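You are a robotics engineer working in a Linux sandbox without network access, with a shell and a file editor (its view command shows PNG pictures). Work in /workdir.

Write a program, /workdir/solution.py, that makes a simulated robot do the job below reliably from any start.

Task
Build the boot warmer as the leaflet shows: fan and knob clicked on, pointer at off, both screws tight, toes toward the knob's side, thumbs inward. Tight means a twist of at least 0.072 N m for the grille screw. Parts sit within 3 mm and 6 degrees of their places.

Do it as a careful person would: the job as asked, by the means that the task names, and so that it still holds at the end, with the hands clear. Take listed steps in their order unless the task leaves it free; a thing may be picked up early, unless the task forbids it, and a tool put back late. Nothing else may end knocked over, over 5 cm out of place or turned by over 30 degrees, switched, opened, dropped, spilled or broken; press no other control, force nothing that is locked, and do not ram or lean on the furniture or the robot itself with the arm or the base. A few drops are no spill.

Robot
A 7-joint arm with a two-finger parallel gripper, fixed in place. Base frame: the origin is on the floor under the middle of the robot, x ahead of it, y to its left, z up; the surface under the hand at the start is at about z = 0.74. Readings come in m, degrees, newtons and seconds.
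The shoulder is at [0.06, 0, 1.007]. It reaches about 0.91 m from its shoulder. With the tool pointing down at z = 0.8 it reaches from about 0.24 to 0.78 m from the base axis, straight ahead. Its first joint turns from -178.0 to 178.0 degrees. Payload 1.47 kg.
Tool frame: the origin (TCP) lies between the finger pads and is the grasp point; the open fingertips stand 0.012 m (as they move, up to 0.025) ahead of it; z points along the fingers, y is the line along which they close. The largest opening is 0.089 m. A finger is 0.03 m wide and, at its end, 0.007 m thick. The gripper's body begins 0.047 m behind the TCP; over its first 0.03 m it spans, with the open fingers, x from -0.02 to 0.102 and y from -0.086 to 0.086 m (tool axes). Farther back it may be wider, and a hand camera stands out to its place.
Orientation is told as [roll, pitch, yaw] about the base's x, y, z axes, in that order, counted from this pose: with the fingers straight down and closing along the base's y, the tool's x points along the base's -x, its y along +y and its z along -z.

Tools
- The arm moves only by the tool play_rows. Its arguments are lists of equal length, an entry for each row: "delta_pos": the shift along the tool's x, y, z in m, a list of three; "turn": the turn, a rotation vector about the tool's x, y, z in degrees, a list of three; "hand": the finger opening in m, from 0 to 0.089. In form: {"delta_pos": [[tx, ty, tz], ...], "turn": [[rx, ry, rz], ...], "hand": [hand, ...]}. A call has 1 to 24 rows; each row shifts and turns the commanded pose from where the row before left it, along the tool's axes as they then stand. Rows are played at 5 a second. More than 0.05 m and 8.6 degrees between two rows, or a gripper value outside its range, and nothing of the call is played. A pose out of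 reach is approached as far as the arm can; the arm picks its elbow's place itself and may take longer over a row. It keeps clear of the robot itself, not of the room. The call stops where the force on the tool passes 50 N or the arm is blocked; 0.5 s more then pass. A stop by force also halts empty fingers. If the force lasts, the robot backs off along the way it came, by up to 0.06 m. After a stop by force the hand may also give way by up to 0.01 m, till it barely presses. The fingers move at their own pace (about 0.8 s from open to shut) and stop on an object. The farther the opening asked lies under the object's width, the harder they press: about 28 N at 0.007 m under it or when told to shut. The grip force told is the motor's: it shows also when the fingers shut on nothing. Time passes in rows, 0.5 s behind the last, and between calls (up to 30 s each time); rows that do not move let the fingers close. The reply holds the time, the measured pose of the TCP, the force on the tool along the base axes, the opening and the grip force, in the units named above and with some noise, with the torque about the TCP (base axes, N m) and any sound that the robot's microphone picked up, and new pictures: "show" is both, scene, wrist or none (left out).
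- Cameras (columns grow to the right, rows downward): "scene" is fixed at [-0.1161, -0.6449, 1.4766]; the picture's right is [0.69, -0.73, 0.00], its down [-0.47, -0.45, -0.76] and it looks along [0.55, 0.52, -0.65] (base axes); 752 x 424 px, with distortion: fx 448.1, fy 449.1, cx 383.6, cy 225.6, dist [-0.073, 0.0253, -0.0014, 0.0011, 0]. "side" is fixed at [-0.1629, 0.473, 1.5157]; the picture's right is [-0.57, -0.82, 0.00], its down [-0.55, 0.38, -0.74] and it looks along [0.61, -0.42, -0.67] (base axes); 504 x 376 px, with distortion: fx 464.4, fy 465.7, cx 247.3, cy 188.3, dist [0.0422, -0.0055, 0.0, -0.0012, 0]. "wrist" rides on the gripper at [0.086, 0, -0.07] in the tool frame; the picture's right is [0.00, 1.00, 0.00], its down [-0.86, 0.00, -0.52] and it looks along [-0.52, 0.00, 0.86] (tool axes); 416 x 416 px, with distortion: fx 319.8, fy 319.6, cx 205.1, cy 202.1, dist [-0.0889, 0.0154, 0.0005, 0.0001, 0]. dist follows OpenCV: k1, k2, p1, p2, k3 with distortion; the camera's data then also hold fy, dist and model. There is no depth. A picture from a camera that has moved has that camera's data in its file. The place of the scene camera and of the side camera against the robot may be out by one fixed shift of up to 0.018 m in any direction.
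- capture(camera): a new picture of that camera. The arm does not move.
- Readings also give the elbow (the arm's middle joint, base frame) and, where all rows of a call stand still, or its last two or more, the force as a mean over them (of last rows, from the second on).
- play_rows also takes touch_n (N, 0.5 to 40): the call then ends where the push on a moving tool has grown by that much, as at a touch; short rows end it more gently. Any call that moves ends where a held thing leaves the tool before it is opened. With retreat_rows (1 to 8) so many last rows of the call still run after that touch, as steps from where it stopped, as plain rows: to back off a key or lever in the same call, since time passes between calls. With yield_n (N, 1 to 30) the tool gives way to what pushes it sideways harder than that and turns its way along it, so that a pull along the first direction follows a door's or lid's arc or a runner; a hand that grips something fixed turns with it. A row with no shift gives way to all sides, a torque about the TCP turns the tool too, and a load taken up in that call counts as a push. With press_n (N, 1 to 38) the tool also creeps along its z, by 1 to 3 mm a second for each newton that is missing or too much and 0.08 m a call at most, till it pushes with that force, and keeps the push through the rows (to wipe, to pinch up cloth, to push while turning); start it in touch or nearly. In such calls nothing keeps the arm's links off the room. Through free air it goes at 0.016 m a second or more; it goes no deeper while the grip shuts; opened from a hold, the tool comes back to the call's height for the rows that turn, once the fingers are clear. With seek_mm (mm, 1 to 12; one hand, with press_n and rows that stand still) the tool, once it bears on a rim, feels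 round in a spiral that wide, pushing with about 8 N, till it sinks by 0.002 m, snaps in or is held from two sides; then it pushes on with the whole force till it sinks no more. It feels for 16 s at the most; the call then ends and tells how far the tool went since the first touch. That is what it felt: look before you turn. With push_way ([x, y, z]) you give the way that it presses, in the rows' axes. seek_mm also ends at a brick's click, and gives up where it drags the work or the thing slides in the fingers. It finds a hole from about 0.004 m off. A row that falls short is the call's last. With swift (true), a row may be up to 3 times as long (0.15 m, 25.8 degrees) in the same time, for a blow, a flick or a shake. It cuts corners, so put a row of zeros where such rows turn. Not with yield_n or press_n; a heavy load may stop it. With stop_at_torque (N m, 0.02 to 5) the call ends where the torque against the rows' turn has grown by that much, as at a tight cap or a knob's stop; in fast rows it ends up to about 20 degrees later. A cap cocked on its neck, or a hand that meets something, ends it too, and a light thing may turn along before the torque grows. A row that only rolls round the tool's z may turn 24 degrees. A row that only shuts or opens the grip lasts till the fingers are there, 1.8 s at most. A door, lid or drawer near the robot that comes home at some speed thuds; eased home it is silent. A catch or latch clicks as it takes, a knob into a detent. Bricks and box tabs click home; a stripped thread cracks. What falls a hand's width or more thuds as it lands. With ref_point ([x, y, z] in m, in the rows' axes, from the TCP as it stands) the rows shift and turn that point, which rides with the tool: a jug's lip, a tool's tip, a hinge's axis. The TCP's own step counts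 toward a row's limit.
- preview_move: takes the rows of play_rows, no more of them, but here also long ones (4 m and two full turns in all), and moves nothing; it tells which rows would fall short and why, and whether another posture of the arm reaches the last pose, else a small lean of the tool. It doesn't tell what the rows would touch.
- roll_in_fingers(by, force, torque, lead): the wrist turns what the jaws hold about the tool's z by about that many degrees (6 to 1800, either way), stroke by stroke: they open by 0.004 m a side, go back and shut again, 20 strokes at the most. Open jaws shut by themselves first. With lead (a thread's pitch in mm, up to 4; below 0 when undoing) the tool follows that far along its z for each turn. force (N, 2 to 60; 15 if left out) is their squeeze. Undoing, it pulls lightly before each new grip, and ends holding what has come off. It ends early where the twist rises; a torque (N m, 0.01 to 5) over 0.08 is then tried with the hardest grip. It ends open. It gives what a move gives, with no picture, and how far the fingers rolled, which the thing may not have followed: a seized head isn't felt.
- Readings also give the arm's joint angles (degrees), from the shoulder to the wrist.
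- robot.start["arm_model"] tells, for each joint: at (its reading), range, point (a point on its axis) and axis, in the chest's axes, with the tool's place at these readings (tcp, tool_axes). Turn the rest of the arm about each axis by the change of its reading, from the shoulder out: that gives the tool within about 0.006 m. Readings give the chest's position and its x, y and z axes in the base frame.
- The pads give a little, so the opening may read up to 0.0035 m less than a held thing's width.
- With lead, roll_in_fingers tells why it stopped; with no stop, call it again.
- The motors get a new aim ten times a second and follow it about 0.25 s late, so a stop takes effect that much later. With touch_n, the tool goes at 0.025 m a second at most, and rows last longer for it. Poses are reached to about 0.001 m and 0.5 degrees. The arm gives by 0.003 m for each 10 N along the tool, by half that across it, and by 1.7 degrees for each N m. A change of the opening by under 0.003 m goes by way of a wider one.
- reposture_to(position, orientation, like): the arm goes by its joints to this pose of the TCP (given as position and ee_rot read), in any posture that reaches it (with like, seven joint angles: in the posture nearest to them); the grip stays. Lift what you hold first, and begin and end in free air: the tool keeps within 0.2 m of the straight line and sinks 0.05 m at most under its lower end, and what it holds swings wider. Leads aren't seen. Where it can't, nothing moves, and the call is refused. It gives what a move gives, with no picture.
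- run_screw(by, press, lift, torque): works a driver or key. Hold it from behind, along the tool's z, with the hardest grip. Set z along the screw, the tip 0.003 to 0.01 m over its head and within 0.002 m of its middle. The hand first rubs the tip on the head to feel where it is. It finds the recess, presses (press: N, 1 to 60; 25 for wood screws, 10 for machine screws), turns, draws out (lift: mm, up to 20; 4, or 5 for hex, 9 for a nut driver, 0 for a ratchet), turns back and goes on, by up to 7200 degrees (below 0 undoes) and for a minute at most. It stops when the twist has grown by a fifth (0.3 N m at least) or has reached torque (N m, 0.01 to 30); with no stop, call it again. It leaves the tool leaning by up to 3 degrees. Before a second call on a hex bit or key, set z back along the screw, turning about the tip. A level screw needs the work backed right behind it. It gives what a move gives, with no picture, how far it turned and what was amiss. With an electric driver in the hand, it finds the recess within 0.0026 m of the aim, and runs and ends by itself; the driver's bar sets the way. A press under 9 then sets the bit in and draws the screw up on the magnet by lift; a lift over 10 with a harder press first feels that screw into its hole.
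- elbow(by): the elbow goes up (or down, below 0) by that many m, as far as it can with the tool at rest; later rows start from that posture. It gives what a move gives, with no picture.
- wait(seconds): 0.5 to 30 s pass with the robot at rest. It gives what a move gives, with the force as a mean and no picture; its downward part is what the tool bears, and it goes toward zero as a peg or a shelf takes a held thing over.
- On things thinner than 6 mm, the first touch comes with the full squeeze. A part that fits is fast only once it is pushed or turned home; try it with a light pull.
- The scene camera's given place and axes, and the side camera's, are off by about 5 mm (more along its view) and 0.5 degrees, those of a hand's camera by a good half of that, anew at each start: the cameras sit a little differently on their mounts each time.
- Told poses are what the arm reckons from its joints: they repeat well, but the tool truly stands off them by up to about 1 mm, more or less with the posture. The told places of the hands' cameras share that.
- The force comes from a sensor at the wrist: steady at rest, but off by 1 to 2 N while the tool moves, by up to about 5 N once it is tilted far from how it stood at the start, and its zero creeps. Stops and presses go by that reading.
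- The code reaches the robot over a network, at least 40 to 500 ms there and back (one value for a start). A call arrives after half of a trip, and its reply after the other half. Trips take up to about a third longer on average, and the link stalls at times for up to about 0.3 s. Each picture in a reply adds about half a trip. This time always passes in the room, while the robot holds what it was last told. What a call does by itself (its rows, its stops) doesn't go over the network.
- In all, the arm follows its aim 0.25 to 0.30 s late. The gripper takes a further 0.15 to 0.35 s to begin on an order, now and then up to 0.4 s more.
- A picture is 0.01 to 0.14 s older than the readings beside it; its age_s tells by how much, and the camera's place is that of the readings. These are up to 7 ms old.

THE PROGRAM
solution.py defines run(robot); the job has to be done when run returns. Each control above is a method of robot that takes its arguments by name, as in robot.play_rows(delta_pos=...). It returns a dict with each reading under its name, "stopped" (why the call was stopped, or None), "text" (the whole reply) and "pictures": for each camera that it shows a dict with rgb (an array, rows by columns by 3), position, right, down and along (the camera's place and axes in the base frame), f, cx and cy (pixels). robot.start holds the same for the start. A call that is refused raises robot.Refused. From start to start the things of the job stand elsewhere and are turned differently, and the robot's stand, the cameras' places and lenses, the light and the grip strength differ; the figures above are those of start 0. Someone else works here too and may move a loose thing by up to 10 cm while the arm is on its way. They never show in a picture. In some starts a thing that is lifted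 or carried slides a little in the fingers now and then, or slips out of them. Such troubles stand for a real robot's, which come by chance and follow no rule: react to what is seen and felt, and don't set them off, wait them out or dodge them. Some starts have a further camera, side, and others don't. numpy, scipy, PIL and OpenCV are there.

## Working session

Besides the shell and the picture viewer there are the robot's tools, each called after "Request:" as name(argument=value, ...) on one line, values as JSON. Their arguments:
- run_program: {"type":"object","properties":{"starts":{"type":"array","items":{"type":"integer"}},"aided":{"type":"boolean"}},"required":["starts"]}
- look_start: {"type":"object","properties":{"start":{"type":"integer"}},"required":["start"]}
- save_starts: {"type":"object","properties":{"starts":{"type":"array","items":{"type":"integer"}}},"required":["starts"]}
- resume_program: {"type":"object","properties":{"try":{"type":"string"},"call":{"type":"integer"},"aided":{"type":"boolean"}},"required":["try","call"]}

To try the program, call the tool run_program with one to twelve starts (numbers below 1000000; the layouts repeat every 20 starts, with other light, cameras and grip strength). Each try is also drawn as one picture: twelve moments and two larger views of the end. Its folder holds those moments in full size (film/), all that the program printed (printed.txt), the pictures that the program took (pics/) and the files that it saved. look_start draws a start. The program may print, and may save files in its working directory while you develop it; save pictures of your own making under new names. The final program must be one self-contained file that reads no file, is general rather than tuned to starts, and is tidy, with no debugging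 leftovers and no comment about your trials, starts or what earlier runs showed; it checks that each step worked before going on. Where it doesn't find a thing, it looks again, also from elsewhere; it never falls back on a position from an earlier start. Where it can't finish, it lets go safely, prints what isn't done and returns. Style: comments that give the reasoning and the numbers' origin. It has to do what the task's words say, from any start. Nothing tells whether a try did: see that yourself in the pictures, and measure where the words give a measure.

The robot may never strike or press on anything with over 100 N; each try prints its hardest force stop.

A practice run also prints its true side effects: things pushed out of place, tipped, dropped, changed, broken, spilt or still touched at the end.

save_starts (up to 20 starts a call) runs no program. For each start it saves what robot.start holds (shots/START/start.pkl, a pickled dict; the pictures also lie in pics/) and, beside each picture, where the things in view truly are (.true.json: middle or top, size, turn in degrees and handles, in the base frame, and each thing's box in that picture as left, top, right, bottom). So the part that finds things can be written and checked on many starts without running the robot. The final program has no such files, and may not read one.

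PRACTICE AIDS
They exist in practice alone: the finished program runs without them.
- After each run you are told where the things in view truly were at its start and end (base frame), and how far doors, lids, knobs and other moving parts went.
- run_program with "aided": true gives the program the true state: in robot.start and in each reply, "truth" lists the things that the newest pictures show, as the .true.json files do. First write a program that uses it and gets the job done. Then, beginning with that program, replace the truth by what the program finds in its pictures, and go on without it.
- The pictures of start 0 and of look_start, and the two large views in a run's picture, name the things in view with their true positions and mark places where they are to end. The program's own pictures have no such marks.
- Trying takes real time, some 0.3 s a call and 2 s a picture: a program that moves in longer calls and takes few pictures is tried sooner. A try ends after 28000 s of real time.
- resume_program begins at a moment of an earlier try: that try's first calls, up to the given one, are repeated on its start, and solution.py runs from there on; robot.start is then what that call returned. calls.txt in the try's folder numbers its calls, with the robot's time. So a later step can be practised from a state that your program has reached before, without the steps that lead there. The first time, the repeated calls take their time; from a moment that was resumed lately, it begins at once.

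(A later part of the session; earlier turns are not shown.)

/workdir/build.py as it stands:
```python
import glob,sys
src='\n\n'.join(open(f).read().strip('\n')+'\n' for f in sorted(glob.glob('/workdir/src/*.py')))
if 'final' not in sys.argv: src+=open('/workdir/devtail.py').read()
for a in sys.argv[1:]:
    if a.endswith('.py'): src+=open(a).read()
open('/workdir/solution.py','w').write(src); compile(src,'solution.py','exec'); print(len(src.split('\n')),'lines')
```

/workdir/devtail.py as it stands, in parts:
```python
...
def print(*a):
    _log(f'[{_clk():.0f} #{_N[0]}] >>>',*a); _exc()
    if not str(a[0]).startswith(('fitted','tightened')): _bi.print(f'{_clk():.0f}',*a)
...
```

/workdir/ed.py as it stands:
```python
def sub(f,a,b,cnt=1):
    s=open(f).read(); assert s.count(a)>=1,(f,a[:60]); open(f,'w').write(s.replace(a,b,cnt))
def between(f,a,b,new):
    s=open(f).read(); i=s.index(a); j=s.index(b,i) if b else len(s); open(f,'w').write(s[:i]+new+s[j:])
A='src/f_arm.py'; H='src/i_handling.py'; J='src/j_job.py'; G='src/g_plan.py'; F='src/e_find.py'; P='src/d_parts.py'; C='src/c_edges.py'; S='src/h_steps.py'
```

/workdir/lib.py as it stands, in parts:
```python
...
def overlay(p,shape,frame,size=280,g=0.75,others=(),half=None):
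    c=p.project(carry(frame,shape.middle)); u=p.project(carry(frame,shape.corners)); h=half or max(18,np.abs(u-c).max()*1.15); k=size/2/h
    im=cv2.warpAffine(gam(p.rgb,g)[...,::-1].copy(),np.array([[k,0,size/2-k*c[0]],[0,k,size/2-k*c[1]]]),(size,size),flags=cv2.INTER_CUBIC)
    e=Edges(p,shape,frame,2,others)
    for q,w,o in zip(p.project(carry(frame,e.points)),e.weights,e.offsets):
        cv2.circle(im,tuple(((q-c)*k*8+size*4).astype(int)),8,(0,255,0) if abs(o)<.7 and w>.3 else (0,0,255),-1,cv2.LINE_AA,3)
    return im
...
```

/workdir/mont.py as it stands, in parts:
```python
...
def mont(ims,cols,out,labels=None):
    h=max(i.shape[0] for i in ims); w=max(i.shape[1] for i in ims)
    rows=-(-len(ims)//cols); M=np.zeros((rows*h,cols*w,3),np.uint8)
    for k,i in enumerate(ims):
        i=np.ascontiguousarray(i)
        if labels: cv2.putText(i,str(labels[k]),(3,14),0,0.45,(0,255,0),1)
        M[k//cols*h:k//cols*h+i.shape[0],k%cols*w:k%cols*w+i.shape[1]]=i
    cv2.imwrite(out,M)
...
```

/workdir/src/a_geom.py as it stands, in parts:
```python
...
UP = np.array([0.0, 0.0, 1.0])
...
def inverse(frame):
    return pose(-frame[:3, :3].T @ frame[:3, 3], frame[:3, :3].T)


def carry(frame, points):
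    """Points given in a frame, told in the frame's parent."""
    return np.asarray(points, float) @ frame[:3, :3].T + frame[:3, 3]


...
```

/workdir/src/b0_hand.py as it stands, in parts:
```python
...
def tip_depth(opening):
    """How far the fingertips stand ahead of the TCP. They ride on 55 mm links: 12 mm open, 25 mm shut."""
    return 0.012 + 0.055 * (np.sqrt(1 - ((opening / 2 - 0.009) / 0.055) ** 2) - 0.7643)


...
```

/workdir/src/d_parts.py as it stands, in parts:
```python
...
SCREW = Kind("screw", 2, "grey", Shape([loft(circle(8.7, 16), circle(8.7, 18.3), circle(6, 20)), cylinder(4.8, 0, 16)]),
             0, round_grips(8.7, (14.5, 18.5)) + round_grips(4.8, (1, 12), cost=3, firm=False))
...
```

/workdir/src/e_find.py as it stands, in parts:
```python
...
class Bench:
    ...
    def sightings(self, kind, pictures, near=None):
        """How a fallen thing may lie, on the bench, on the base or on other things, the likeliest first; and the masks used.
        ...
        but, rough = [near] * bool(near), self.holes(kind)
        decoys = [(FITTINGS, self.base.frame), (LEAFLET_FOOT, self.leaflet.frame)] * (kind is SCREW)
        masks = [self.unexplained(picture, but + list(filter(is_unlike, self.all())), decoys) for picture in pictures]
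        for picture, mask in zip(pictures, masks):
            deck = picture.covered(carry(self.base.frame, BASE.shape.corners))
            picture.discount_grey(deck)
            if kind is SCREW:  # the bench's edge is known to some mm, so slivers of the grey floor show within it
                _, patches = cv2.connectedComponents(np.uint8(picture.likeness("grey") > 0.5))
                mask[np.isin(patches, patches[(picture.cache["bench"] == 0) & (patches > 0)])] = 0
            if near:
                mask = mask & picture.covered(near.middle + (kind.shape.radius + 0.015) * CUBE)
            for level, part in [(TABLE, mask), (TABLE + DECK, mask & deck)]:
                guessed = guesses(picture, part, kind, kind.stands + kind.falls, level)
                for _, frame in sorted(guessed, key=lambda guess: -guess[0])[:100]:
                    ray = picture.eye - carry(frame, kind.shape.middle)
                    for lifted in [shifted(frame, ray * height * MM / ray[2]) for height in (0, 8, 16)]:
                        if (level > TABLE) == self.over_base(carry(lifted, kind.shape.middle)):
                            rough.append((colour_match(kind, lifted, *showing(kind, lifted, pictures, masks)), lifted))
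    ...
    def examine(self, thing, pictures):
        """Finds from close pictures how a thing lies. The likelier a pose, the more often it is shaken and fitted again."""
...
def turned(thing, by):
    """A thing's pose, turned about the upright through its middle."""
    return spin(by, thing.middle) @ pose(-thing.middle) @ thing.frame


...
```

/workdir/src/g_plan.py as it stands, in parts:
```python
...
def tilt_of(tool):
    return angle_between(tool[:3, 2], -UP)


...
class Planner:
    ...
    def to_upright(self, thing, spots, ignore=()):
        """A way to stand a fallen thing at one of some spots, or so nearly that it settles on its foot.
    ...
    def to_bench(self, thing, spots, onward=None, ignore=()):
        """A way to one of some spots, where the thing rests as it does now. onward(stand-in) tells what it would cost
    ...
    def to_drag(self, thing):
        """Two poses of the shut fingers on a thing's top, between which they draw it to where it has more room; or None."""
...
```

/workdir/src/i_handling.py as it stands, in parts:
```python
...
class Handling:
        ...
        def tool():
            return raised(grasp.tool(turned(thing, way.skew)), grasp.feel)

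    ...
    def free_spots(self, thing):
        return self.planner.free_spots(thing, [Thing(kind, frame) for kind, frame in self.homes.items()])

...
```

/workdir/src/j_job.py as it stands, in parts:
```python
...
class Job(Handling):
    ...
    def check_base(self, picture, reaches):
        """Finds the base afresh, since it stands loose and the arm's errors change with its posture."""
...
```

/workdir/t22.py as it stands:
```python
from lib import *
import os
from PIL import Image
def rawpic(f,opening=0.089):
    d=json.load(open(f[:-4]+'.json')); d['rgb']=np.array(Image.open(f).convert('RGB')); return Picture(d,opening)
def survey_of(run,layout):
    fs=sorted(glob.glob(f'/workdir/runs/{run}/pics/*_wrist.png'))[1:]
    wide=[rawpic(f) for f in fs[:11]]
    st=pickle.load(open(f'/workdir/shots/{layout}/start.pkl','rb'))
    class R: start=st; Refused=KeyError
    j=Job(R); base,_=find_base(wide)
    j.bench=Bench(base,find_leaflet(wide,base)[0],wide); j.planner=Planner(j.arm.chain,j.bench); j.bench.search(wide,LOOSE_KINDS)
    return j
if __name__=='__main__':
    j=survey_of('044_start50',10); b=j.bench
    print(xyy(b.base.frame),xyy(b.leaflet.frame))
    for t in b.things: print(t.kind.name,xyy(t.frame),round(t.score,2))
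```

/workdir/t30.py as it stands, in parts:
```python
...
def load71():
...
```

```bash
cd /workdir && python3 - <<'EOF'
from ed import *
sub(F,'''                mask[np.isin(patches, patches[(picture.cache["bench"] == 0) & (patches > 0)])] = 0
''','''                beyond = 1 - picture.cache["bench"]
                floor = np.isin(patches, patches[(beyond > 0) & (patches > 0)])
                mask[floor & (cv2.dilate(beyond, np.ones((25, 25), np.uint8)) > 0)] = 0
''')
EOF
cat > t31.py <<'EOF'
from t30 import *
j,pics=load71(); b=j.bench; P=pics(326,329,332); j.check_base(P[0],(6,4,3,2)); found,_=b.sightings(SCREW,P); t=found[0]; b.things.append(t)
print([(np.round(carry(inverse(b.base.frame),t.middle)*1e3).tolist(),round(t.score,2)) for t in found[:3]])
Q=pics(450,329,332); Q[0].opening=0.009; t0=time.time(); b.examine(t,Q); print('examine',round(time.time()-t0),np.round(carry(inverse(b.base.frame),t.middle)*1e3,1),round(t.lean),round(t.score,2),'tip',np.round((inverse(b.base.frame)@t.frame)[:3,3]*1e3,1))
mont([overlay(p,SCREW.shape,t.frame,260,half=0.022*320/np.linalg.norm(p.eye-t.middle)) for p in Q+P[:1]],4,'v/a.png',[0,1,2,3])
sp=j.free_spots(t); t0=time.time()
for nm,w in (('upright',j.planner.to_upright(t,sp[:2])),('bench',j.planner.to_bench(t,sp))):
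    print(nm,round(w.cost,1),w.skew,w.grasp and (w.grasp.width,round(w.grasp.gap*1e3,1),w.grasp.feel,round(tilt_of(w.grasp.tool(t.frame))),np.round(carry(inverse(b.base.frame)@w.grasp.tool(turned(t,w.skew)),tip_depth(w.grasp.width)*UP)*1e3,1)),round(time.time()-t0))
print('drag',j.planner.to_drag(t) is not None)
EOF
python3 t31.py
```

```text
[([8.0, -37.0, 8.0], np.float64(0.46)), ([10.0, -38.0, 4.0], np.float64(0.45)), ([5.0, -37.0, 18.0], np.float64(0.44))]
examine 9 [ 10.7 -38.5   3.5] 83 0.44 tip [ 19.7 -34.4   2.4]
upright inf 0.0 None 98
bench inf 0.0 None 98
drag True
```

View /workdir/v/a.png

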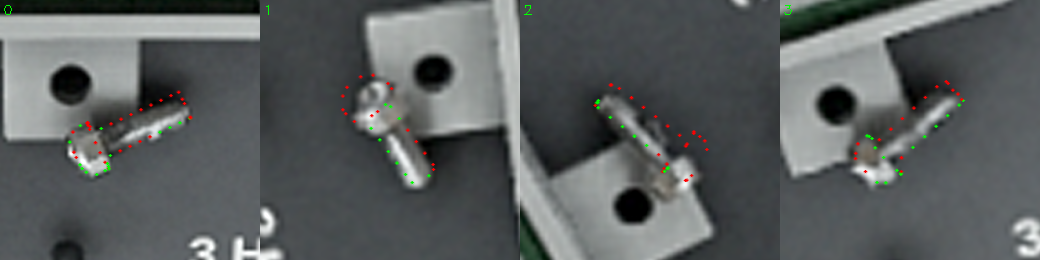

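```bash
cd /workdir && cat res.py | cut -c1-260; cat x_d2.py | cut -c1-200; sed -n 286,312p runs/048_start71/calls.txt | tr '\n' ';'; grep -c capture <(head -300 runs/048_start71/calls.txt)
```

```text
"""res.py run call [patches]: builds solution.py that continues from the snapshot at<call>.p; prints the call to resume from"""
import sys,base64,zlib,subprocess,re,glob
blob=[]
for a in [a for a in sys.argv[1:] if ':' in a]:
    run,call=a.split(':'); call=int(call)
    n,p=[(int(m[1]),eval(m[2])) for m in re.finditer(r'^      #(\d+) .*? p(\[.*?\])',open(f'runs/{run}/log.txt').read(),re.M) if int(m[1])<=call][-1]
    blob.append((n,p,base64.b64encode(zlib.compress(open(f'runs/{run}/at{call:04d}.p','rb').read())).decode())); print(run,'resume from call',n)
open('x_res.py','w').write(f'''
_BLOB={blob!r}
def _load(robot):
    import base64,zlib
    n,p,blob=min(_BLOB,key=lambda b:np.linalg.norm(np.array(b[1])-robot.start['position'])); S=_pk.loads(zlib.decompress(base64.b64decode(blob))); st=S['state']; r=_R(robot); now=robot.start; r.start=S['start']
    j=Job(r); j.arm.note(now); j.arm.aim=S['aim']; j.arm.hand=S['hand']; j.arm.mount=st['mount']; _N[0]=n
    K={{k.name:k for k in LOOSE_KINDS}}; b=Bench.__new__(Bench); b.base=Thing(BASE,st['base']); b.leaflet=Thing(LEAFLET,st['leaflet']); b.things=[]; b.bare=S['bare']; b.top=Solid(S['top'])
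    for n,F,f in st['things']: t=Thing(K[n],F); t.fitted=f; b.things.append(t)
    j.bench=b; j.planner=Planner(j.arm.chain,b); j.homes={{K[k]:v for k,v in S['homes'].items()}}
    for seat,d in zip(j.seats,S['done']):
        if d: seat.thing=min([t for t in b.things if t.kind is seat.kind],key=lambda t:apart(t.frame,b.base.frame@seat.frame))
    j.loose_screws=j.loose_screws[2-S['screws']:]
    return j
def _go_on(j):
    for seat in j.seats:
        if seat.kind is KNOB and j.loose_screws: j.attempt(j.tighten_screws,times=30); j.attempt(j.tidy)
        if not seat.thing: j.attempt(j.fit_part,seat)
def run(robot):
    try: _go_on(_load(robot))
    except Exception: _log(_tb.format_exc()); raise
''')
subprocess.run(['python3','build.py','x_res.py']+[a for a in sys.argv[1:] if ':' not in a])

def _go_on(j): j.attempt(j.tighten_screws,times=12); j.attempt(j.tidy)
286 519.0 s play_rows;287 519.2 s capture;288 526.9 s play_rows;289 528.3 s play_rows;290 531.3 s reposture_to;291 532.7 s play_rows;292 532.9 s capture;293 534.2 s play_rows;294 537.2 s reposture_to;295 538.6 s play_rows;296 538.8 s capture;297 540.1 s play_rows;298 545.1 s reposture_to;299 546.5 s play_rows;300 546.8 s capture;301 553.8 s play_rows;302 555.2 s play_rows;303 558.2 s reposture_to;304 559.5 s play_rows;305 559.8 s capture;306 561.1 s play_rows;307 564.1 s reposture_to;308 565.4 s play_rows;309 565.7 s capture;310 567.0 s play_rows;311 571.9 s reposture_to;312 573.2 s play_rows;69
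```

```bash
cd /workdir && cmp solution.py sol_v46.py && wc solution.py && ls runs | tail -15 && cat ends.py | head -40
```

```text
  2554  17108 137910 solution.py
045_start17
045_start18
045_start19
046_start52
046_start53
046_start54
046_start70
047_start55
047_start56
047_start57
047_start58
048_start59
048_start60
048_start61
048_start71
from t22 import *
L=pickle.load(open('layouts.p','rb')); ims=[];names=[]
for run in sys.argv[1:]:
    fs=sorted(glob.glob(f'runs/{run}/pics/*_wrist.png'),key=lambda f:int(os.path.basename(f).split('_')[0])); B=L[int(run.split('start')[1])%20]['base']; C=[]
    for f in fs[-75:]:
        p=rawpic(f); pts=carry(B,np.array([[0,-66,20],[0,-29,5],[0,59,5],[-35,-66,0]])*MM)
        if not p.shows(pts).all() or -p.frame[2,2]<0.6: continue
        ring=p.project(carry(B,circle(20,20,0,-66))).round().astype(int).clip(0,415); o=p.likeness('orange')[ring[:,1],ring[:,0]].mean()
        far=p.project(carry(B,np.array([[0,-29,5],[0,59,5],[-35,-66,0],[0,15,12]])*MM)).round().astype(int).clip(0,415)
        hid=sum(p.likeness(c)[far[:,1],far[:,0]].sum() for c in ('orange','yellow','blue','purple'))
        if o>0.6 and hid<0.5: C.append((np.linalg.norm(p.eye-pts[1]),p,f))
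    _,p,f=min(C,key=lambda c:c[0]); F,_=fit(BASE.shape,B,[p],LEVEL,(10,6,4,3,2),[])
    out=[]
    for z,box in ((20,(-45,45,-95,-45)),(5,(-45,45,-45,-15)),(5,(-45,45,44,74))):
        X,Y=np.meshgrid(np.arange(box[0],box[1],0.25),np.arange(box[3],box[2],-0.25)); u=p.project(carry(F,np.c_[X.ravel(),Y.ravel(),np.full(X.size,z)]*MM)).reshape(*X.shape,2).astype(np.float32)
        out.append(cv2.remap(gam(p.rgb,0.75)[...,::-1].copy(),u[...,0],u[...,1],cv2.INTER_CUBIC))
    ims.append(np.vstack(out[::-1])); names.append(run)
mont(ims,4,'v/a.png',names)
```

```bash
cd /workdir && cp solution.py /tmp/keep.py && python3 build.py final && diff sol_v46.py solution.py; cp /tmp/keep.py solution.py; cmp solution.py sol_v46.py && echo restored
```

```text
2560 lines
1039a1040,1044
>             if kind is SCREW:  # the bench's edge is known to some mm, so slivers of the grey floor show within it
>                 _, patches = cv2.connectedComponents(np.uint8(picture.likeness("grey") > 0.5))
>                 beyond = 1 - picture.cache["bench"]
>                 floor = np.isin(patches, patches[(beyond > 0) & (patches > 0)])
>                 mask[floor & (cv2.dilate(beyond, np.ones((25, 25), np.uint8)) > 0)] = 0
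restored
```

```bash
cd /workdir && python3 ends.py 048_start59 048_start60 048_start61 && sed -n 1,60p solution.py
```

```text
"""Builds the boot warmer in the leaflet's order.

Each part has a simple drawing in mm. It is found by its colour, and its pose by fitting the drawing's edges to pictures
of the wrist camera, with a last look just before the grip. A planner picks a grip that has room both where the part
stands and at its seat. The part goes in by touch, and is then checked by sight. The screwdriver is levered round in the
fingers till it points along them, and the wrist turns each screw till the twist that it reads is well over the one asked.
A step that goes wrong raises Setback; the robot then looks at how things stand and does that step again.
"""
import collections
import functools
import itertools

import cv2
import numpy as np
from scipy.spatial import ConvexHull
from scipy.spatial.transform import Rotation

MM = 0.001
UP = np.array([0.0, 0.0, 1.0])


# ---------------------------------------------------------------- geometry
# A pose is a 4 x 4 matrix. Lengths are in m and angles in degrees.

def pose(position=(0, 0, 0), axes=None):
    out = np.eye(4)
    out[:3, 3] = position
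    if axes is not None:
        out[:3, :3] = axes
    return out


def rotation(vector):
    """The matrix of a rotation vector in degrees."""
    return cv2.Rodrigues(np.radians(np.asarray(vector, float)))[0]


def rotation_vector(axes):
    return Rotation.from_matrix(axes).as_rotvec(degrees=True)


def spin(yaw, position=(0, 0, 0)):
    return pose(position, rotation([0, 0, yaw]))


def inverse(frame):
    return pose(-frame[:3, :3].T @ frame[:3, 3], frame[:3, :3].T)


def carry(frame, points):
    """Points given in a frame, told in the frame's parent."""
    return np.asarray(points, float) @ frame[:3, :3].T + frame[:3, 3]


def shifted(frame, by):
    return pose(frame[:3, 3] + by, frame[:3, :3])


def heading(vector):
    return np.degrees(np.arctan2(vector[1], vector[0]))
```

View /workdir/v/a.png

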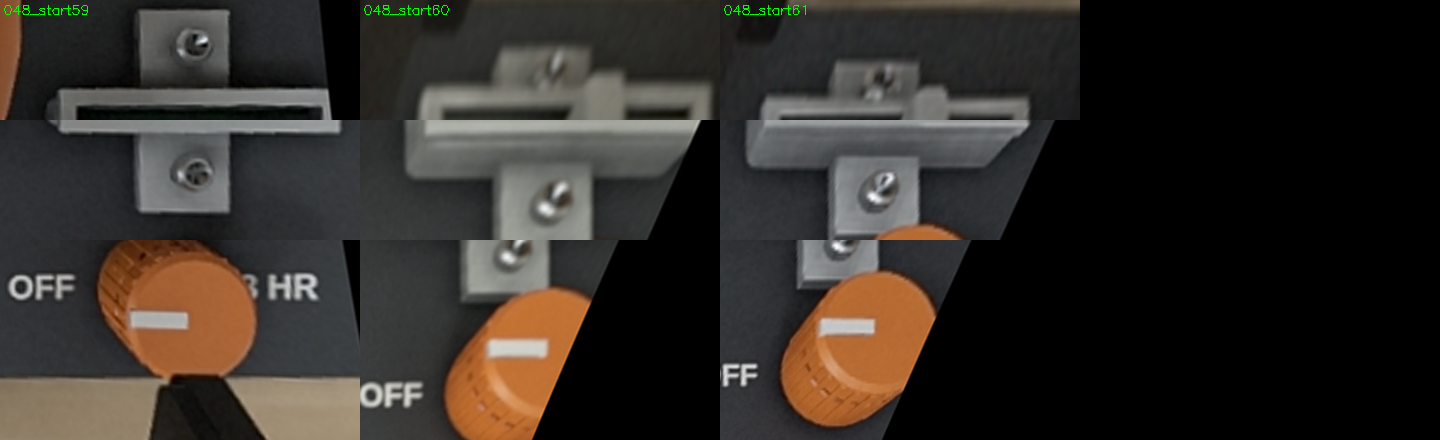

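```bash
cd /workdir && python3 build.py final && cp solution.py sol_v47.py && cp sol_v46.py solution.py && sed -n 60,560p sol_v47.py
```

```text
2560 lines
    return np.degrees(np.arctan2(vector[1], vector[0]))


def wrap(angle, period=360.0):
    return (angle + period / 2) % period - period / 2


def unit(vector):
    return vector / np.linalg.norm(vector, axis=-1, keepdims=True)


def angle_between(a, b):
    return np.degrees(np.arccos(np.clip(unit(np.asarray(a, float)) @ unit(np.asarray(b, float)), -1, 1)))


def apart(a, b):
    """The level distance between two poses."""
    return np.linalg.norm(a[:2, 3] - b[:2, 3])


def nudged(frame, step):
    """The pose shifted by step[:3] and turned about its origin by step[3:] (radians), in the parent's axes."""
    return pose(frame[:3, 3] + step[:3], rotation(np.degrees(step[3:])) @ frame[:3, :3])


class Solid:
    """A convex body: its corners, its face planes, and its edges with the two faces that meet in each."""

    def __init__(self, points):
        points = np.asarray(points, float)
        hull = ConvexHull(points)
        self.corners, self.triangles = points[hull.vertices], points[hull.simplices]
        self.planes = np.unique(hull.equations.round(6), axis=0)
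        ends, faces = [], []
        for face, (simplex, neighbours) in enumerate(zip(hull.simplices, hull.neighbors)):
            for opposite, other in enumerate(neighbours):
                pair = hull.equations[[face, other], :3]
                if other > face and pair[0] @ pair[1] < 0.99999:
                    ends.append(points[np.delete(simplex, opposite)])
                    faces.append(pair)
        self.ends, self.faces = np.array(ends), np.array(faces)

    def wires(self):
        """Its corners, and points along its edges, which a lens shows bent."""
        lengths = np.linalg.norm(np.diff(self.ends, axis=1)[:, 0], axis=1)
        return np.vstack([self.corners, along_edges(self.ends[lengths > 0.08], 0.02)[0]])

    def distance(self, points):
        """How far points lie outside; near corners it tells too little, which errs on the safe side."""
        return (points @ self.planes[:, :3].T + self.planes[:, 3]).max(-1)

    def surface(self, spacing):
        """Points all over the body, about spacing apart."""
        points = [self.corners]
        for a, b, c in self.triangles:
            count = int(np.ceil(1.5 * max(np.linalg.norm([b - a, c - a, c - b], axis=1)) / spacing))
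            s, t = (grid.ravel() for grid in np.meshgrid(*[np.linspace(0, 1, count + 1)] * 2))
            points.append((a + np.outer(s, b - a) + np.outer(t, c - a))[s + t < 1.001])
        points = np.vstack(points)
        kept = np.unique(np.round(points / spacing).astype(int), axis=0, return_index=True)[1]
        return np.vstack([self.corners, points[kept]])

    def entry(self, eye, points, swell):
        """At what share of the way from the eye to each point the body, grown by swell, begins; 1 if it is not met."""
        start = self.planes[:, :3] @ eye + self.planes[:, 3] - swell
        slope = (points - eye) @ self.planes[:, :3].T
        crossing = -start / np.where(np.abs(slope) < 1e-12, 1e-12, slope)
        enter = np.where(slope < 0, crossing, 0).max(1)
        leave = np.where(slope >= 0, crossing, 1).min(1)
        return np.where(enter < np.minimum(leave, 1), enter, 1)

    def hides(self, eye, points, swell):
        return self.entry(eye, points, swell) < 1


def oblong(width, depth, z, radius=0.0, x=0.0, y=0.0, steps=3):
    """The corners (m) of a level rectangle given in mm, rounded by radius, counter-clockwise."""
    points = []
    for quarter, (sx, sy) in enumerate([(1, 1), (-1, 1), (-1, -1), (1, -1)]):
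        for angle in np.radians(90 * quarter + np.linspace(0, 90, steps + 1 if radius else 1)):
            points.append([x + sx * (width / 2 - radius) + radius * np.cos(angle),
                           y + sy * (depth / 2 - radius) + radius * np.sin(angle), z])
    return np.array(points) * MM


def circle(diameter, z, x=0.0, y=0.0, steps=20):
    angles = np.linspace(0, 2 * np.pi, steps, endpoint=False)
    return np.stack([x + diameter / 2 * np.cos(angles), y + diameter / 2 * np.sin(angles),
                     np.full(steps, z)], 1) * MM


def loft(*outlines):
    return Solid(np.vstack(outlines))


def block(width, depth, low, high, radius=0.0, x=0.0, y=0.0):
    return loft(oblong(width, depth, low, radius, x, y), oblong(width, depth, high, radius, x, y))


def cylinder(diameter, low, high, x=0.0, y=0.0):
    return loft(circle(diameter, low, x, y), circle(diameter, high, x, y))


def along_edges(ends, spacing):
    """Evenly spread points on line segments: the points, their directions, and each one's segment."""
    span = ends[:, 1] - ends[:, 0]
    length = np.linalg.norm(span, axis=1)
    total = np.cumsum(length)
    at = np.arange(spacing / 2, length.sum(), spacing)
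    index = np.minimum(np.searchsorted(total, at), len(ends) - 1)
    way = span[index] / length[index, None]
    return ends[index, 1] - way * (total[index] - at)[:, None], way, index


# ---------------------------------------------------------------- the hand's shape
# Sizes are in mm in the tool frame, from the robot's description and from pictures of the hand.

SHOULDER = np.array([0.06, 0.0, 1.007])
WIDE_OPEN = 0.089
CAMERA = pose([0.0862, 0.0, -0.0695], rotation([0, -31.14, 0]) @ rotation([0, 0, 90]))  # the hand camera's told place
PAD_HALF_WIDTH, PAD_LENGTH, PALM = 15 * MM, 42 * MM, -46.5 * MM
# The palm, the housing, the camera, its bracket, and a box opposite the camera.
BODY = [block(42, 108, -80, -46.5), cylinder(84, -250, -77), block(40, 36, -102, -64, x=90), block(50, 20, -140, -85, x=58),
        block(24, 40, -140, -86, x=-48)]
HULL = Solid(np.vstack([solid.corners for solid in BODY])).corners


def tip_depth(opening):
    """How far the fingertips stand ahead of the TCP. They ride on 55 mm links: 12 mm open, 25 mm shut."""
    return 0.012 + 0.055 * (np.sqrt(1 - ((opening / 2 - 0.009) / 0.055) ** 2) - 0.7643)


@functools.cache
def fingers_at(millimetres):
    half, tip = millimetres / 2, tip_depth(millimetres * MM) / MM
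    pads = [solid for side in (-1, 1) for solid in (block(30, 7, tip - 42, tip, y=side * (half + 3.5)),
                                                    block(30, 14, tip - 42, tip - 7, y=side * (half + 7.5)))]
    links = [loft(oblong(22, 17, tip - 40, y=side * (half + 10)), oblong(22, 17, tip - 54, y=side * (half + 10)),
                  oblong(22, 1, tip - 72, y=side * (half + 41)), oblong(22, 1, tip - 84, y=side * (half + 41)),
                  oblong(22, 14, -62, y=side * 20)) for side in (-1, 1)]
    return pads, links


def finger_solids(opening):
    return sum(fingers_at(round(opening / MM)), [])


class OpenFingers:
    """The straight stretches of the open fingers' outline, as the hand camera sees it."""

    middle, radius = np.zeros(3), 0.05

    def __init__(self, opening):
        inner = opening / 2 / MM
        ends = MM * np.array([[[14.7, inner + 8.3, 8.7], [14.7, inner + 8.3, -4.3]],
                              [[14.7, inner + 3, 10.7], [14.7, inner + 7.6, 10.7]],
                              [[10.5, inner, 9.5], [-10.5, inner, 9.5]],
                              [[-13.5, inner, 5.5], [-13.5, inner, -24.5]],
                              [[14.7, inner + 9.3, -9.3], [14.7, inner + 9.3, -16.3]]])
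        self.ends = np.concatenate([ends, ends * [1, -1, 1]])

    def edges(self, eye, spacing):
        points = np.concatenate([np.linspace(*ends, 12) for ends in self.ends])
        return points, np.repeat(unit(self.ends[:, 1] - self.ends[:, 0]), 12, 0), np.zeros(len(points))


@functools.cache
def hand_points(millimetres):
    """Groups of points all over the hand, each with the room that it needs for being sparse and less well known."""
    pads, links = fingers_at(millimetres)
    return [(np.vstack([solid.surface(spacing * MM) for solid in solids]), extra * MM)
            for solids, spacing, extra in [(pads, 3.5, 0), (links, 6, 1), (BODY[:1], 6, 0), (BODY[1:], 12, 6)]]


# ---------------------------------------------------------------- pictures and edge fitting

# The wood's usual tint (see Picture.tint), and the parts' hues against it as measured in the hand camera.
WOOD = np.array([0.22, 0.36, 4.7])
TINTS = {"grey": (-0.19, -0.28), "blue": (-0.6, -0.85), "purple": (0.25, -1.05), "orange": (0.43, 0.5),
         "yellow": (-0.04, 0.8), "green": (-0.85, 0.19)}


def ramp(value, none, full):
    return np.clip((value - none) / (full - none), 0, 1)


class Picture:
    """A picture with its camera. frame is the camera's pose: x right, y down, z along the view."""

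    def __init__(self, data, opening=None):
        self.data, self.rgb = data, np.asarray(data["rgb"])[..., :3]
        self.size = np.array(self.rgb.shape[1::-1])
        self.focal = np.array([data["f"], data.get("fy", data["f"])], float)
        self.centre = np.array([data["cx"], data["cy"]], float)
        self.dist = np.array(data.get("dist", [0] * 5), float)
        axes = Rotation.from_matrix(np.array([data["right"], data["down"], data["along"]]).T).as_matrix()
        self.told = pose(data["position"], axes)
        self.frame = self.told
        self.opening = opening  # given for a picture in which the fingers are in the way
        self.tool = None if opening is None else self.told @ inverse(CAMERA)
        self.cache = {}

    @property
    def eye(self):
        return self.frame[:3, 3]

    def project(self, points):
        seen = (np.asarray(points, float) - self.eye) @ self.frame[:3, :3]
        depth = np.maximum(seen[..., 2], 1e-3)
        x, y = np.clip(seen[..., 0] / depth, -3, 3), np.clip(seen[..., 1] / depth, -3, 3)
        k1, k2, p1, p2, k3 = self.dist
        r2 = np.minimum(x * x + y * y, 1.5)  # the lens polynomial means nothing far outside the picture
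        gain = 1 + r2 * (k1 + r2 * (k2 + r2 * k3))
        return np.stack([x * gain + 2 * p1 * x * y + p2 * (r2 + 2 * x * x),
                         y * gain + p1 * (r2 + 2 * y * y) + 2 * p2 * x * y], -1) * self.focal + self.centre

    def rays(self, pixels):
        flat = (np.asarray(pixels, float).reshape(-1, 1, 2) - self.centre) / self.focal
        flat = (cv2.undistortPoints(flat, np.eye(3), self.dist) if len(flat) else flat).reshape(-1, 2)
        return unit(np.c_[flat, np.ones(len(flat))] @ self.frame[:3, :3].T)

    def on_level(self, pixels, z):
        rays = self.rays(pixels)
        return self.eye + rays * ((z - self.eye[2]) / np.minimum(rays[:, 2:], -1e-3))

    def paint(self, mask, points):
        """Fills the outline of a convex body, given by points on it, into a mask."""
        points = points[(points - self.eye) @ self.frame[:3, 2] > 0.01]
        if len(points) > 2:
            cv2.fillConvexPoly(mask, cv2.convexHull((self.project(points) * 8).round().astype(np.int32)), 1, shift=3)

    def covered(self, corners):
        mask = np.zeros(self.rgb.shape[:2], np.uint8)
        self.paint(mask, corners)
        return mask

    def overlap(self, shape, frame, other, where):
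        """Whether the spheres round two shapes overlap as seen from here."""
        one, two = carry(frame, shape.middle) - self.eye, carry(where, other.middle) - self.eye
        spans = np.arcsin(np.minimum([shape.radius / np.linalg.norm(one), other.radius / np.linalg.norm(two)], 1))
        return spans[1] > 1.5 or angle_between(one, two) < np.degrees(spans.sum())

    def screened(self, points, shapes, swell):
        """Which points are hidden behind some (shape, pose), grown by swell."""
        hidden = np.zeros(len(points), bool)
        for shape, frame in shapes:
            back = inverse(frame)
            for solid in shape.solids:
                hidden |= solid.hides(carry(back, self.eye), carry(back, points), swell)
        return hidden

    def shows(self, points):
        """Which points lie in the picture, clear of the fingers."""
        return ((points - self.eye) @ self.frame[:3, 2] > 0.02) & (self.sample(self.clear, self.project(points)) > 0)

    @property
    def clear(self):
        """1 where the picture is not taken up by the robot's own fingers."""
        if "clear" not in self.cache:
            mask = np.zeros(self.rgb.shape[:2], np.uint8)
            if self.tool is not None:
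                for solid in finger_solids(self.opening):
                    self.paint(mask, carry(self.tool, solid.corners))
            self.cache["clear"] = 1 - cv2.dilate(mask, np.ones((7, 7), np.uint8))
        return self.cache["clear"]

    def sample(self, image, pixels):
        """Values of an image between its pixels; 0 outside it."""
        flat = np.asarray(pixels, np.float32).reshape(-1, 2)
        padded = np.zeros((-(-max(len(flat), 1) // 1024) * 1024, 2), np.float32)
        padded[:len(flat)] = flat
        values = cv2.remap(image, padded.reshape(-1, 1024, 2), None, cv2.INTER_LINEAR)
        return values.reshape((-1,) + image.shape[2:])[:len(flat)].reshape(pixels.shape[:-1] + image.shape[2:])

    @property
    def opponent(self):
        """Brightness and two colour differences. Brightness counts half, since shadows change it most."""
        if "opponent" not in self.cache:
            mix = np.array([[0.17, 0.17, 0.16], [0.8, -1.0, 0.0], [0.0, 0.72, -1.0]], np.float32)
            self.cache["opponent"] = cv2.GaussianBlur(self.rgb.astype(np.float32) @ mix.T, (0, 0), 0.7)
        return self.cache["opponent"]

    @property
    def tint(self):
        """log(R/G), log(G/B) and log brightness, each less the wood's, which takes out colour cast and exposure."""
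        if "tint" not in self.cache:
            logs = np.log(cv2.GaussianBlur(self.rgb.astype(np.float32), (0, 0), 0.7) + 6)
            tint = np.dstack([logs[..., 0] - logs[..., 1], logs[..., 1] - logs[..., 2], logs.mean(2)])
            woody = np.all(np.abs(tint - WOOD) < [0.15, 0.2, 0.9], 2)
            self.cache["tint"] = tint - (np.median(tint[woody], 0) if woody.mean() > 0.04 else WOOD).astype(np.float32)
        return self.cache["tint"]

    def likeness(self, colour):
        """From 0 to 1 for each pixel, how much it looks like that colour."""
        if colour not in self.cache:
            hue, light = self.tint[..., :2], self.tint[..., 2]
            if colour in ("wood", "pale"):
                value = ramp(np.linalg.norm(hue - np.float32([0.02, 0.04]), axis=2), 0.28, 0.18)
                if colour == "pale":
                    around = cv2.medianBlur(np.uint8(np.clip(128 + 80 * np.where(value > 0.5, light, 0), 0, 255)), 121)
                    value = value * ramp(light - (around.astype(np.float32) - 128) / 80, 0.08, 0.25)
            else:
                aim = np.float32(TINTS["grey" if colour == "dark" else colour])
                along = hue @ aim / (aim @ aim)
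                aside = np.linalg.norm(hue - along[..., None] * aim, axis=2)
                if colour in ("grey", "dark"):
                    value = ramp(along, 0.35, 0.7) * ramp(along, 2.0, 1.6) * ramp(aside, 0.22, 0.12)
                    value = value * (ramp(light, -1.1, -0.7) if colour == "grey" else ramp(light, -0.2, -0.5))
                else:
                    start = 0.45 if colour == "blue" else 0.25  # grey lies a third of the way from wood to blue
                    off_hue = aside / np.maximum(along, 0.3) / np.linalg.norm(aim)
                    value = ramp(along, start, start + 0.25) * ramp(off_hue, 0.45, 0.25)
            self.cache[colour] = value.astype(np.float32)
        return self.cache[colour]

    def discount_grey(self, ground):
        """Where a dark grey ground lies in the picture, only what is clearly brighter counts as grey from now on."""
        light = self.tint[..., 2]
        if ground.any():
            self.likeness("grey")[(ground > 0) & (light < np.median(light[ground > 0]) + 0.45)] = 0


class Mark:
    """A closed line on a level face. sign is 1 if it is darker inside, -1 if lighter, 0 if either."""

    def __init__(self, outline, sign=0, facing=1):
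        self.ends = np.stack([outline, np.roll(outline, -1, 0)], 1)
        self.sign, self.facing = sign, facing
        self.middle, self.radius = outline.mean(0), np.linalg.norm(outline - outline.mean(0), axis=1).max()

    def edges(self, eye, spacing):
        points, ways, _ = along_edges(self.ends, spacing)
        return points, ways * self.facing, np.full(len(points), self.sign)


class Shape:
    """A thing as convex solids, with marks drawn on them."""

    def __init__(self, solids, marks=()):
        self.solids, self.marks = list(solids), list(marks)
        self.corners = np.vstack([solid.corners for solid in self.solids])
        self.middle = (self.corners.min(0) + self.corners.max(0)) / 2
        self.radius = np.linalg.norm(self.corners - self.middle, axis=1).max()

    def hull(self):
        return Solid(self.corners)

    def skin(self):
        return np.vstack([solid.surface(np.clip(self.radius / 10, 2 * MM, 5 * MM)) for solid in self.solids])

    def distance(self, points):
        return np.min([solid.distance(points) for solid in self.solids], 0)

    def edges(self, eye, spacing):
        """Points on the outlines, sharp creases and marks seen from eye: points, directions, signs."""
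        found = []
        for solid in self.solids:
            front = np.einsum("efk,ek->ef", solid.faces, eye - solid.ends[:, 0]) > 0
            sharp = np.einsum("ek,ek->e", solid.faces[:, 0], solid.faces[:, 1]) < 0.3
            ends = solid.ends[(front[:, 0] != front[:, 1]) | (front.all(1) & sharp)]
            points, ways, _ = along_edges(ends, spacing)
            seen = np.ones(len(points), bool)
            for other in self.solids:
                if other is not solid:
                    seen &= ~other.hides(eye, points, 0.3 * MM)
            found.append((points[seen], ways[seen], np.zeros(seen.sum())))
        for mark in self.marks:
            if (eye[2] - mark.ends[0, 0, 2]) * mark.facing > 0.25 * np.linalg.norm(eye - mark.ends[0, 0]):
                points, ways, signs = mark.edges(eye, spacing)
                seen = np.ones(len(points), bool)
                for solid in self.solids:
                    seen &= ~solid.hides(eye, points + mark.facing * 0.3 * MM * UP, 0)
                found.append((points[seen], ways[seen], signs[seen]))
        return [np.concatenate(column) for column in zip(*found)]


class Tracing:
    """The edges that a picture shows on a thing, in the tool frame. It stands in for the thing's shape where only
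    a change of pose is asked for: the shape then has to give no more than the edges' rough distances."""

    def __init__(self, picture, shape, frame, others):
        slopes = np.stack([cv2.Sobel(picture.opponent, -1, dx, 1 - dx, scale=1 / 8) for dx in (1, 0)], -1)
        strongest = np.take_along_axis(slopes, np.linalg.norm(slopes, axis=3).argmax(2)[..., None, None], 2)[:, :, 0]
        lines = cv2.Canny(*[np.int16(10 * strongest[..., axis]) for axis in (0, 1)], 20, 30, L2gradient=True) * picture.clear
        pixels = np.argwhere(lines)[:, ::-1].astype(float)
        eye, rays = carry(inverse(frame), picture.eye), picture.rays(pixels) @ frame[:3, :3]
        depths = np.min([solid.entry(eye, eye + rays, 1.2 * MM) for solid in shape.solids], 0)
        seen = (depths < 1) & ~picture.screened(carry(frame, eye + depths[:, None] * rays), others, -MM)
        pixels, depths = pixels[seen], depths[seen, None] + 2 * MM
        normals = unit(picture.sample(strongest, pixels))
        before, mid, after = (np.linalg.norm(picture.sample(strongest, pixels + k * normals), axis=1) for k in (-1, 0, 1))
        pixels += normals * 0.5 * np.clip((before - after) / np.minimum(before - 2 * mid + after, -1e-6), -1, 1)[:, None]
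        self.points, beside = (carry(inverse(picture.tool), picture.eye + depths * picture.rays(at))
                               for at in (pixels, pixels + normals[:, ::-1] * [1, -1]))
        self.ways, self.middle, self.radius = unit(beside - self.points), np.zeros(3), shape.radius

    def edges(self, eye, spacing):
        return self.points, self.ways, np.zeros(len(self.points))

    def agreement(self, picture, frame):
        """The share of the edges that a picture bears out. Only those count that would show a slide between the pads."""
        edges = Edges(picture, self, frame, 2)
        agreed = np.minimum(2 * edges.weights, 1) * np.exp(-0.5 * (edges.offsets / 0.8) ** 2)
        return agreed @ np.abs(edges.normals[:, 1]) / max(np.abs(self.ways[:, 1]).sum(), 1)


class Edges:
    """A shape's edge points in one picture, each with the offset (px) to the edge that the picture shows there."""

    def __init__(self, picture, shape, frame, reach, others=()):
        eye = carry(inverse(frame), picture.eye)
        spacing = max(3.0 * np.linalg.norm(eye - shape.middle) / picture.focal[0], shape.radius / 60)
        points, ways, signs = shape.edges(eye, spacing)
        placed = carry(frame, points)
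        pixels = picture.project(placed)
        along = picture.project(placed + 1e-4 * ways @ frame[:3, :3].T) - pixels
        use = np.all((pixels > 5) & (pixels < picture.size - 6), 1) & (np.linalg.norm(along, axis=1) > 1e-4)
        screens = [(other.solids, where, 1.5 * MM) for other, where in others if picture.overlap(shape, frame, other, where)]
        screens += [] if picture.tool is None else [(finger_solids(picture.opening), picture.tool, 0.6 * MM)]
        for solids, where, swell in screens:
            back = inverse(where)
            for solid in solids:
                use &= ~solid.hides(carry(back, picture.eye), carry(back, placed), swell)
        self.picture, self.points, pixels, along = picture, points[use], pixels[use], unit(along[use])
        self.normals = np.stack([-along[:, 1], along[:, 0]], 1)

        steps = np.arange(-reach - 1.5, reach + 1.51, 0.5)
        grid = pixels[:, None] + steps[:, None] * self.normals[:, None]
        profile = sum(picture.sample(picture.opponent, grid + k * along[:, None]) for k in (-1, 0, 1)) / 3
        slope, steps = (profile[:, 3:] - profile[:, :-3]) / 1.5, (steps[3:] + steps[:-3]) / 2
        signs = signs[use, None]
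        strength = np.where(signs == 0, np.linalg.norm(slope, axis=2), 2 * signs * slope[..., 0])
        left, mid, right = strength[:, :-2], strength[:, 1:-1], strength[:, 2:]
        # Of several edges the nearer is preferred, unless a farther one is much stronger.
        merit = np.sqrt(np.maximum(mid, 0)) * np.exp(-0.5 * (steps[1:-1] / reach) ** 2) * ((mid >= left) & (mid > right))
        best, rows = merit.argmax(1), np.arange(len(pixels))
        left, mid, right = left[rows, best], mid[rows, best], right[rows, best]
        self.offsets = steps[best + 1] + 0.25 * np.clip((left - right) / np.minimum(left - 2 * mid + right, -1e-6), -1, 1)
        self.targets = pixels + self.offsets[:, None] * self.normals
        # Grain makes slopes of up to 2 grey levels per pixel; from 8 on an edge counts in full.
        self.weights = np.clip((mid - 2) / 6, 0, 1) * (merit[rows, best] > 0)

    def misses(self, frame):
        return np.einsum("nk,nk->n", self.picture.project(carry(frame, self.points)) - self.targets, self.normals)


FREE = np.eye(6)
LEVEL = FREE[[0, 1, 5]]  # the ways a thing can move on a level surface


def robust_step(misses, weights, count, scale, stiffness):
    """Gauss-Newton with Cauchy weights on misses(step); stiffness pulls each parameter toward no change."""
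    step = np.zeros(count)
    rest = misses(step)
    slopes = np.stack([(misses(1e-5 * way) - rest) / 1e-5 for way in np.eye(count)], 1)
    for _ in range(6):
        weighted = slopes.T * (weights / (1 + ((rest + slopes @ step) / scale) ** 2))
        step = -np.linalg.solve(weighted @ slopes + np.diag(stiffness), weighted @ rest)
    return step


def borne_out(shape, frame, pictures, others=()):
    """The share of a shape's visible edge that the pictures bear out to within 1 px."""
    edges = [Edges(picture, shape, frame, 2, others) for picture in pictures]
    agreed = np.concatenate([np.minimum(2 * e.weights, 1) * (np.abs(e.offsets) < 1) for e in edges])
    return agreed.mean() if len(agreed) else 0.0


def fit(shape, frame, pictures, freedom=LEVEL, reaches=(5, 3, 2, 2), others=()):
    """Moves a pose along the given freedoms till the shape's edges lie on those in the pictures.

    Gives the pose and the share of the shape's visible edge that the pictures bear out to within 1 px.
    """
    # What the edges leave undecided stays as it is: 10 mm or 0.5 rad cost as much as one pixel.
    stiffness = np.abs(freedom) @ np.array([1e4] * 3 + [4.0] * 3)
    for reach in reaches:
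        edges = [Edges(picture, shape, frame, reach, others) for picture in pictures]
        weights = np.concatenate([e.weights for e in edges])
        if weights.sum() < 4:
            return frame, 0.0

        def misses(step):
            return np.concatenate([e.misses(nudged(frame, step @ freedom)) for e in edges])

        step = robust_step(misses, weights, len(freedom), max(0.5, reach / 4), stiffness)
        share = np.mean(np.minimum(2 * weights, 1) * (np.abs(misses(step)) < 1))
        frame = nudged(frame, step @ freedom)
    return frame, share


# ---------------------------------------------------------------- the kit
# All sizes are in mm, measured from close pictures of the parts. A part's origin is the middle of its foot.

TABLE = 0.74
DECK = 55 * MM  # the base's top over the bench


class Grip:
```

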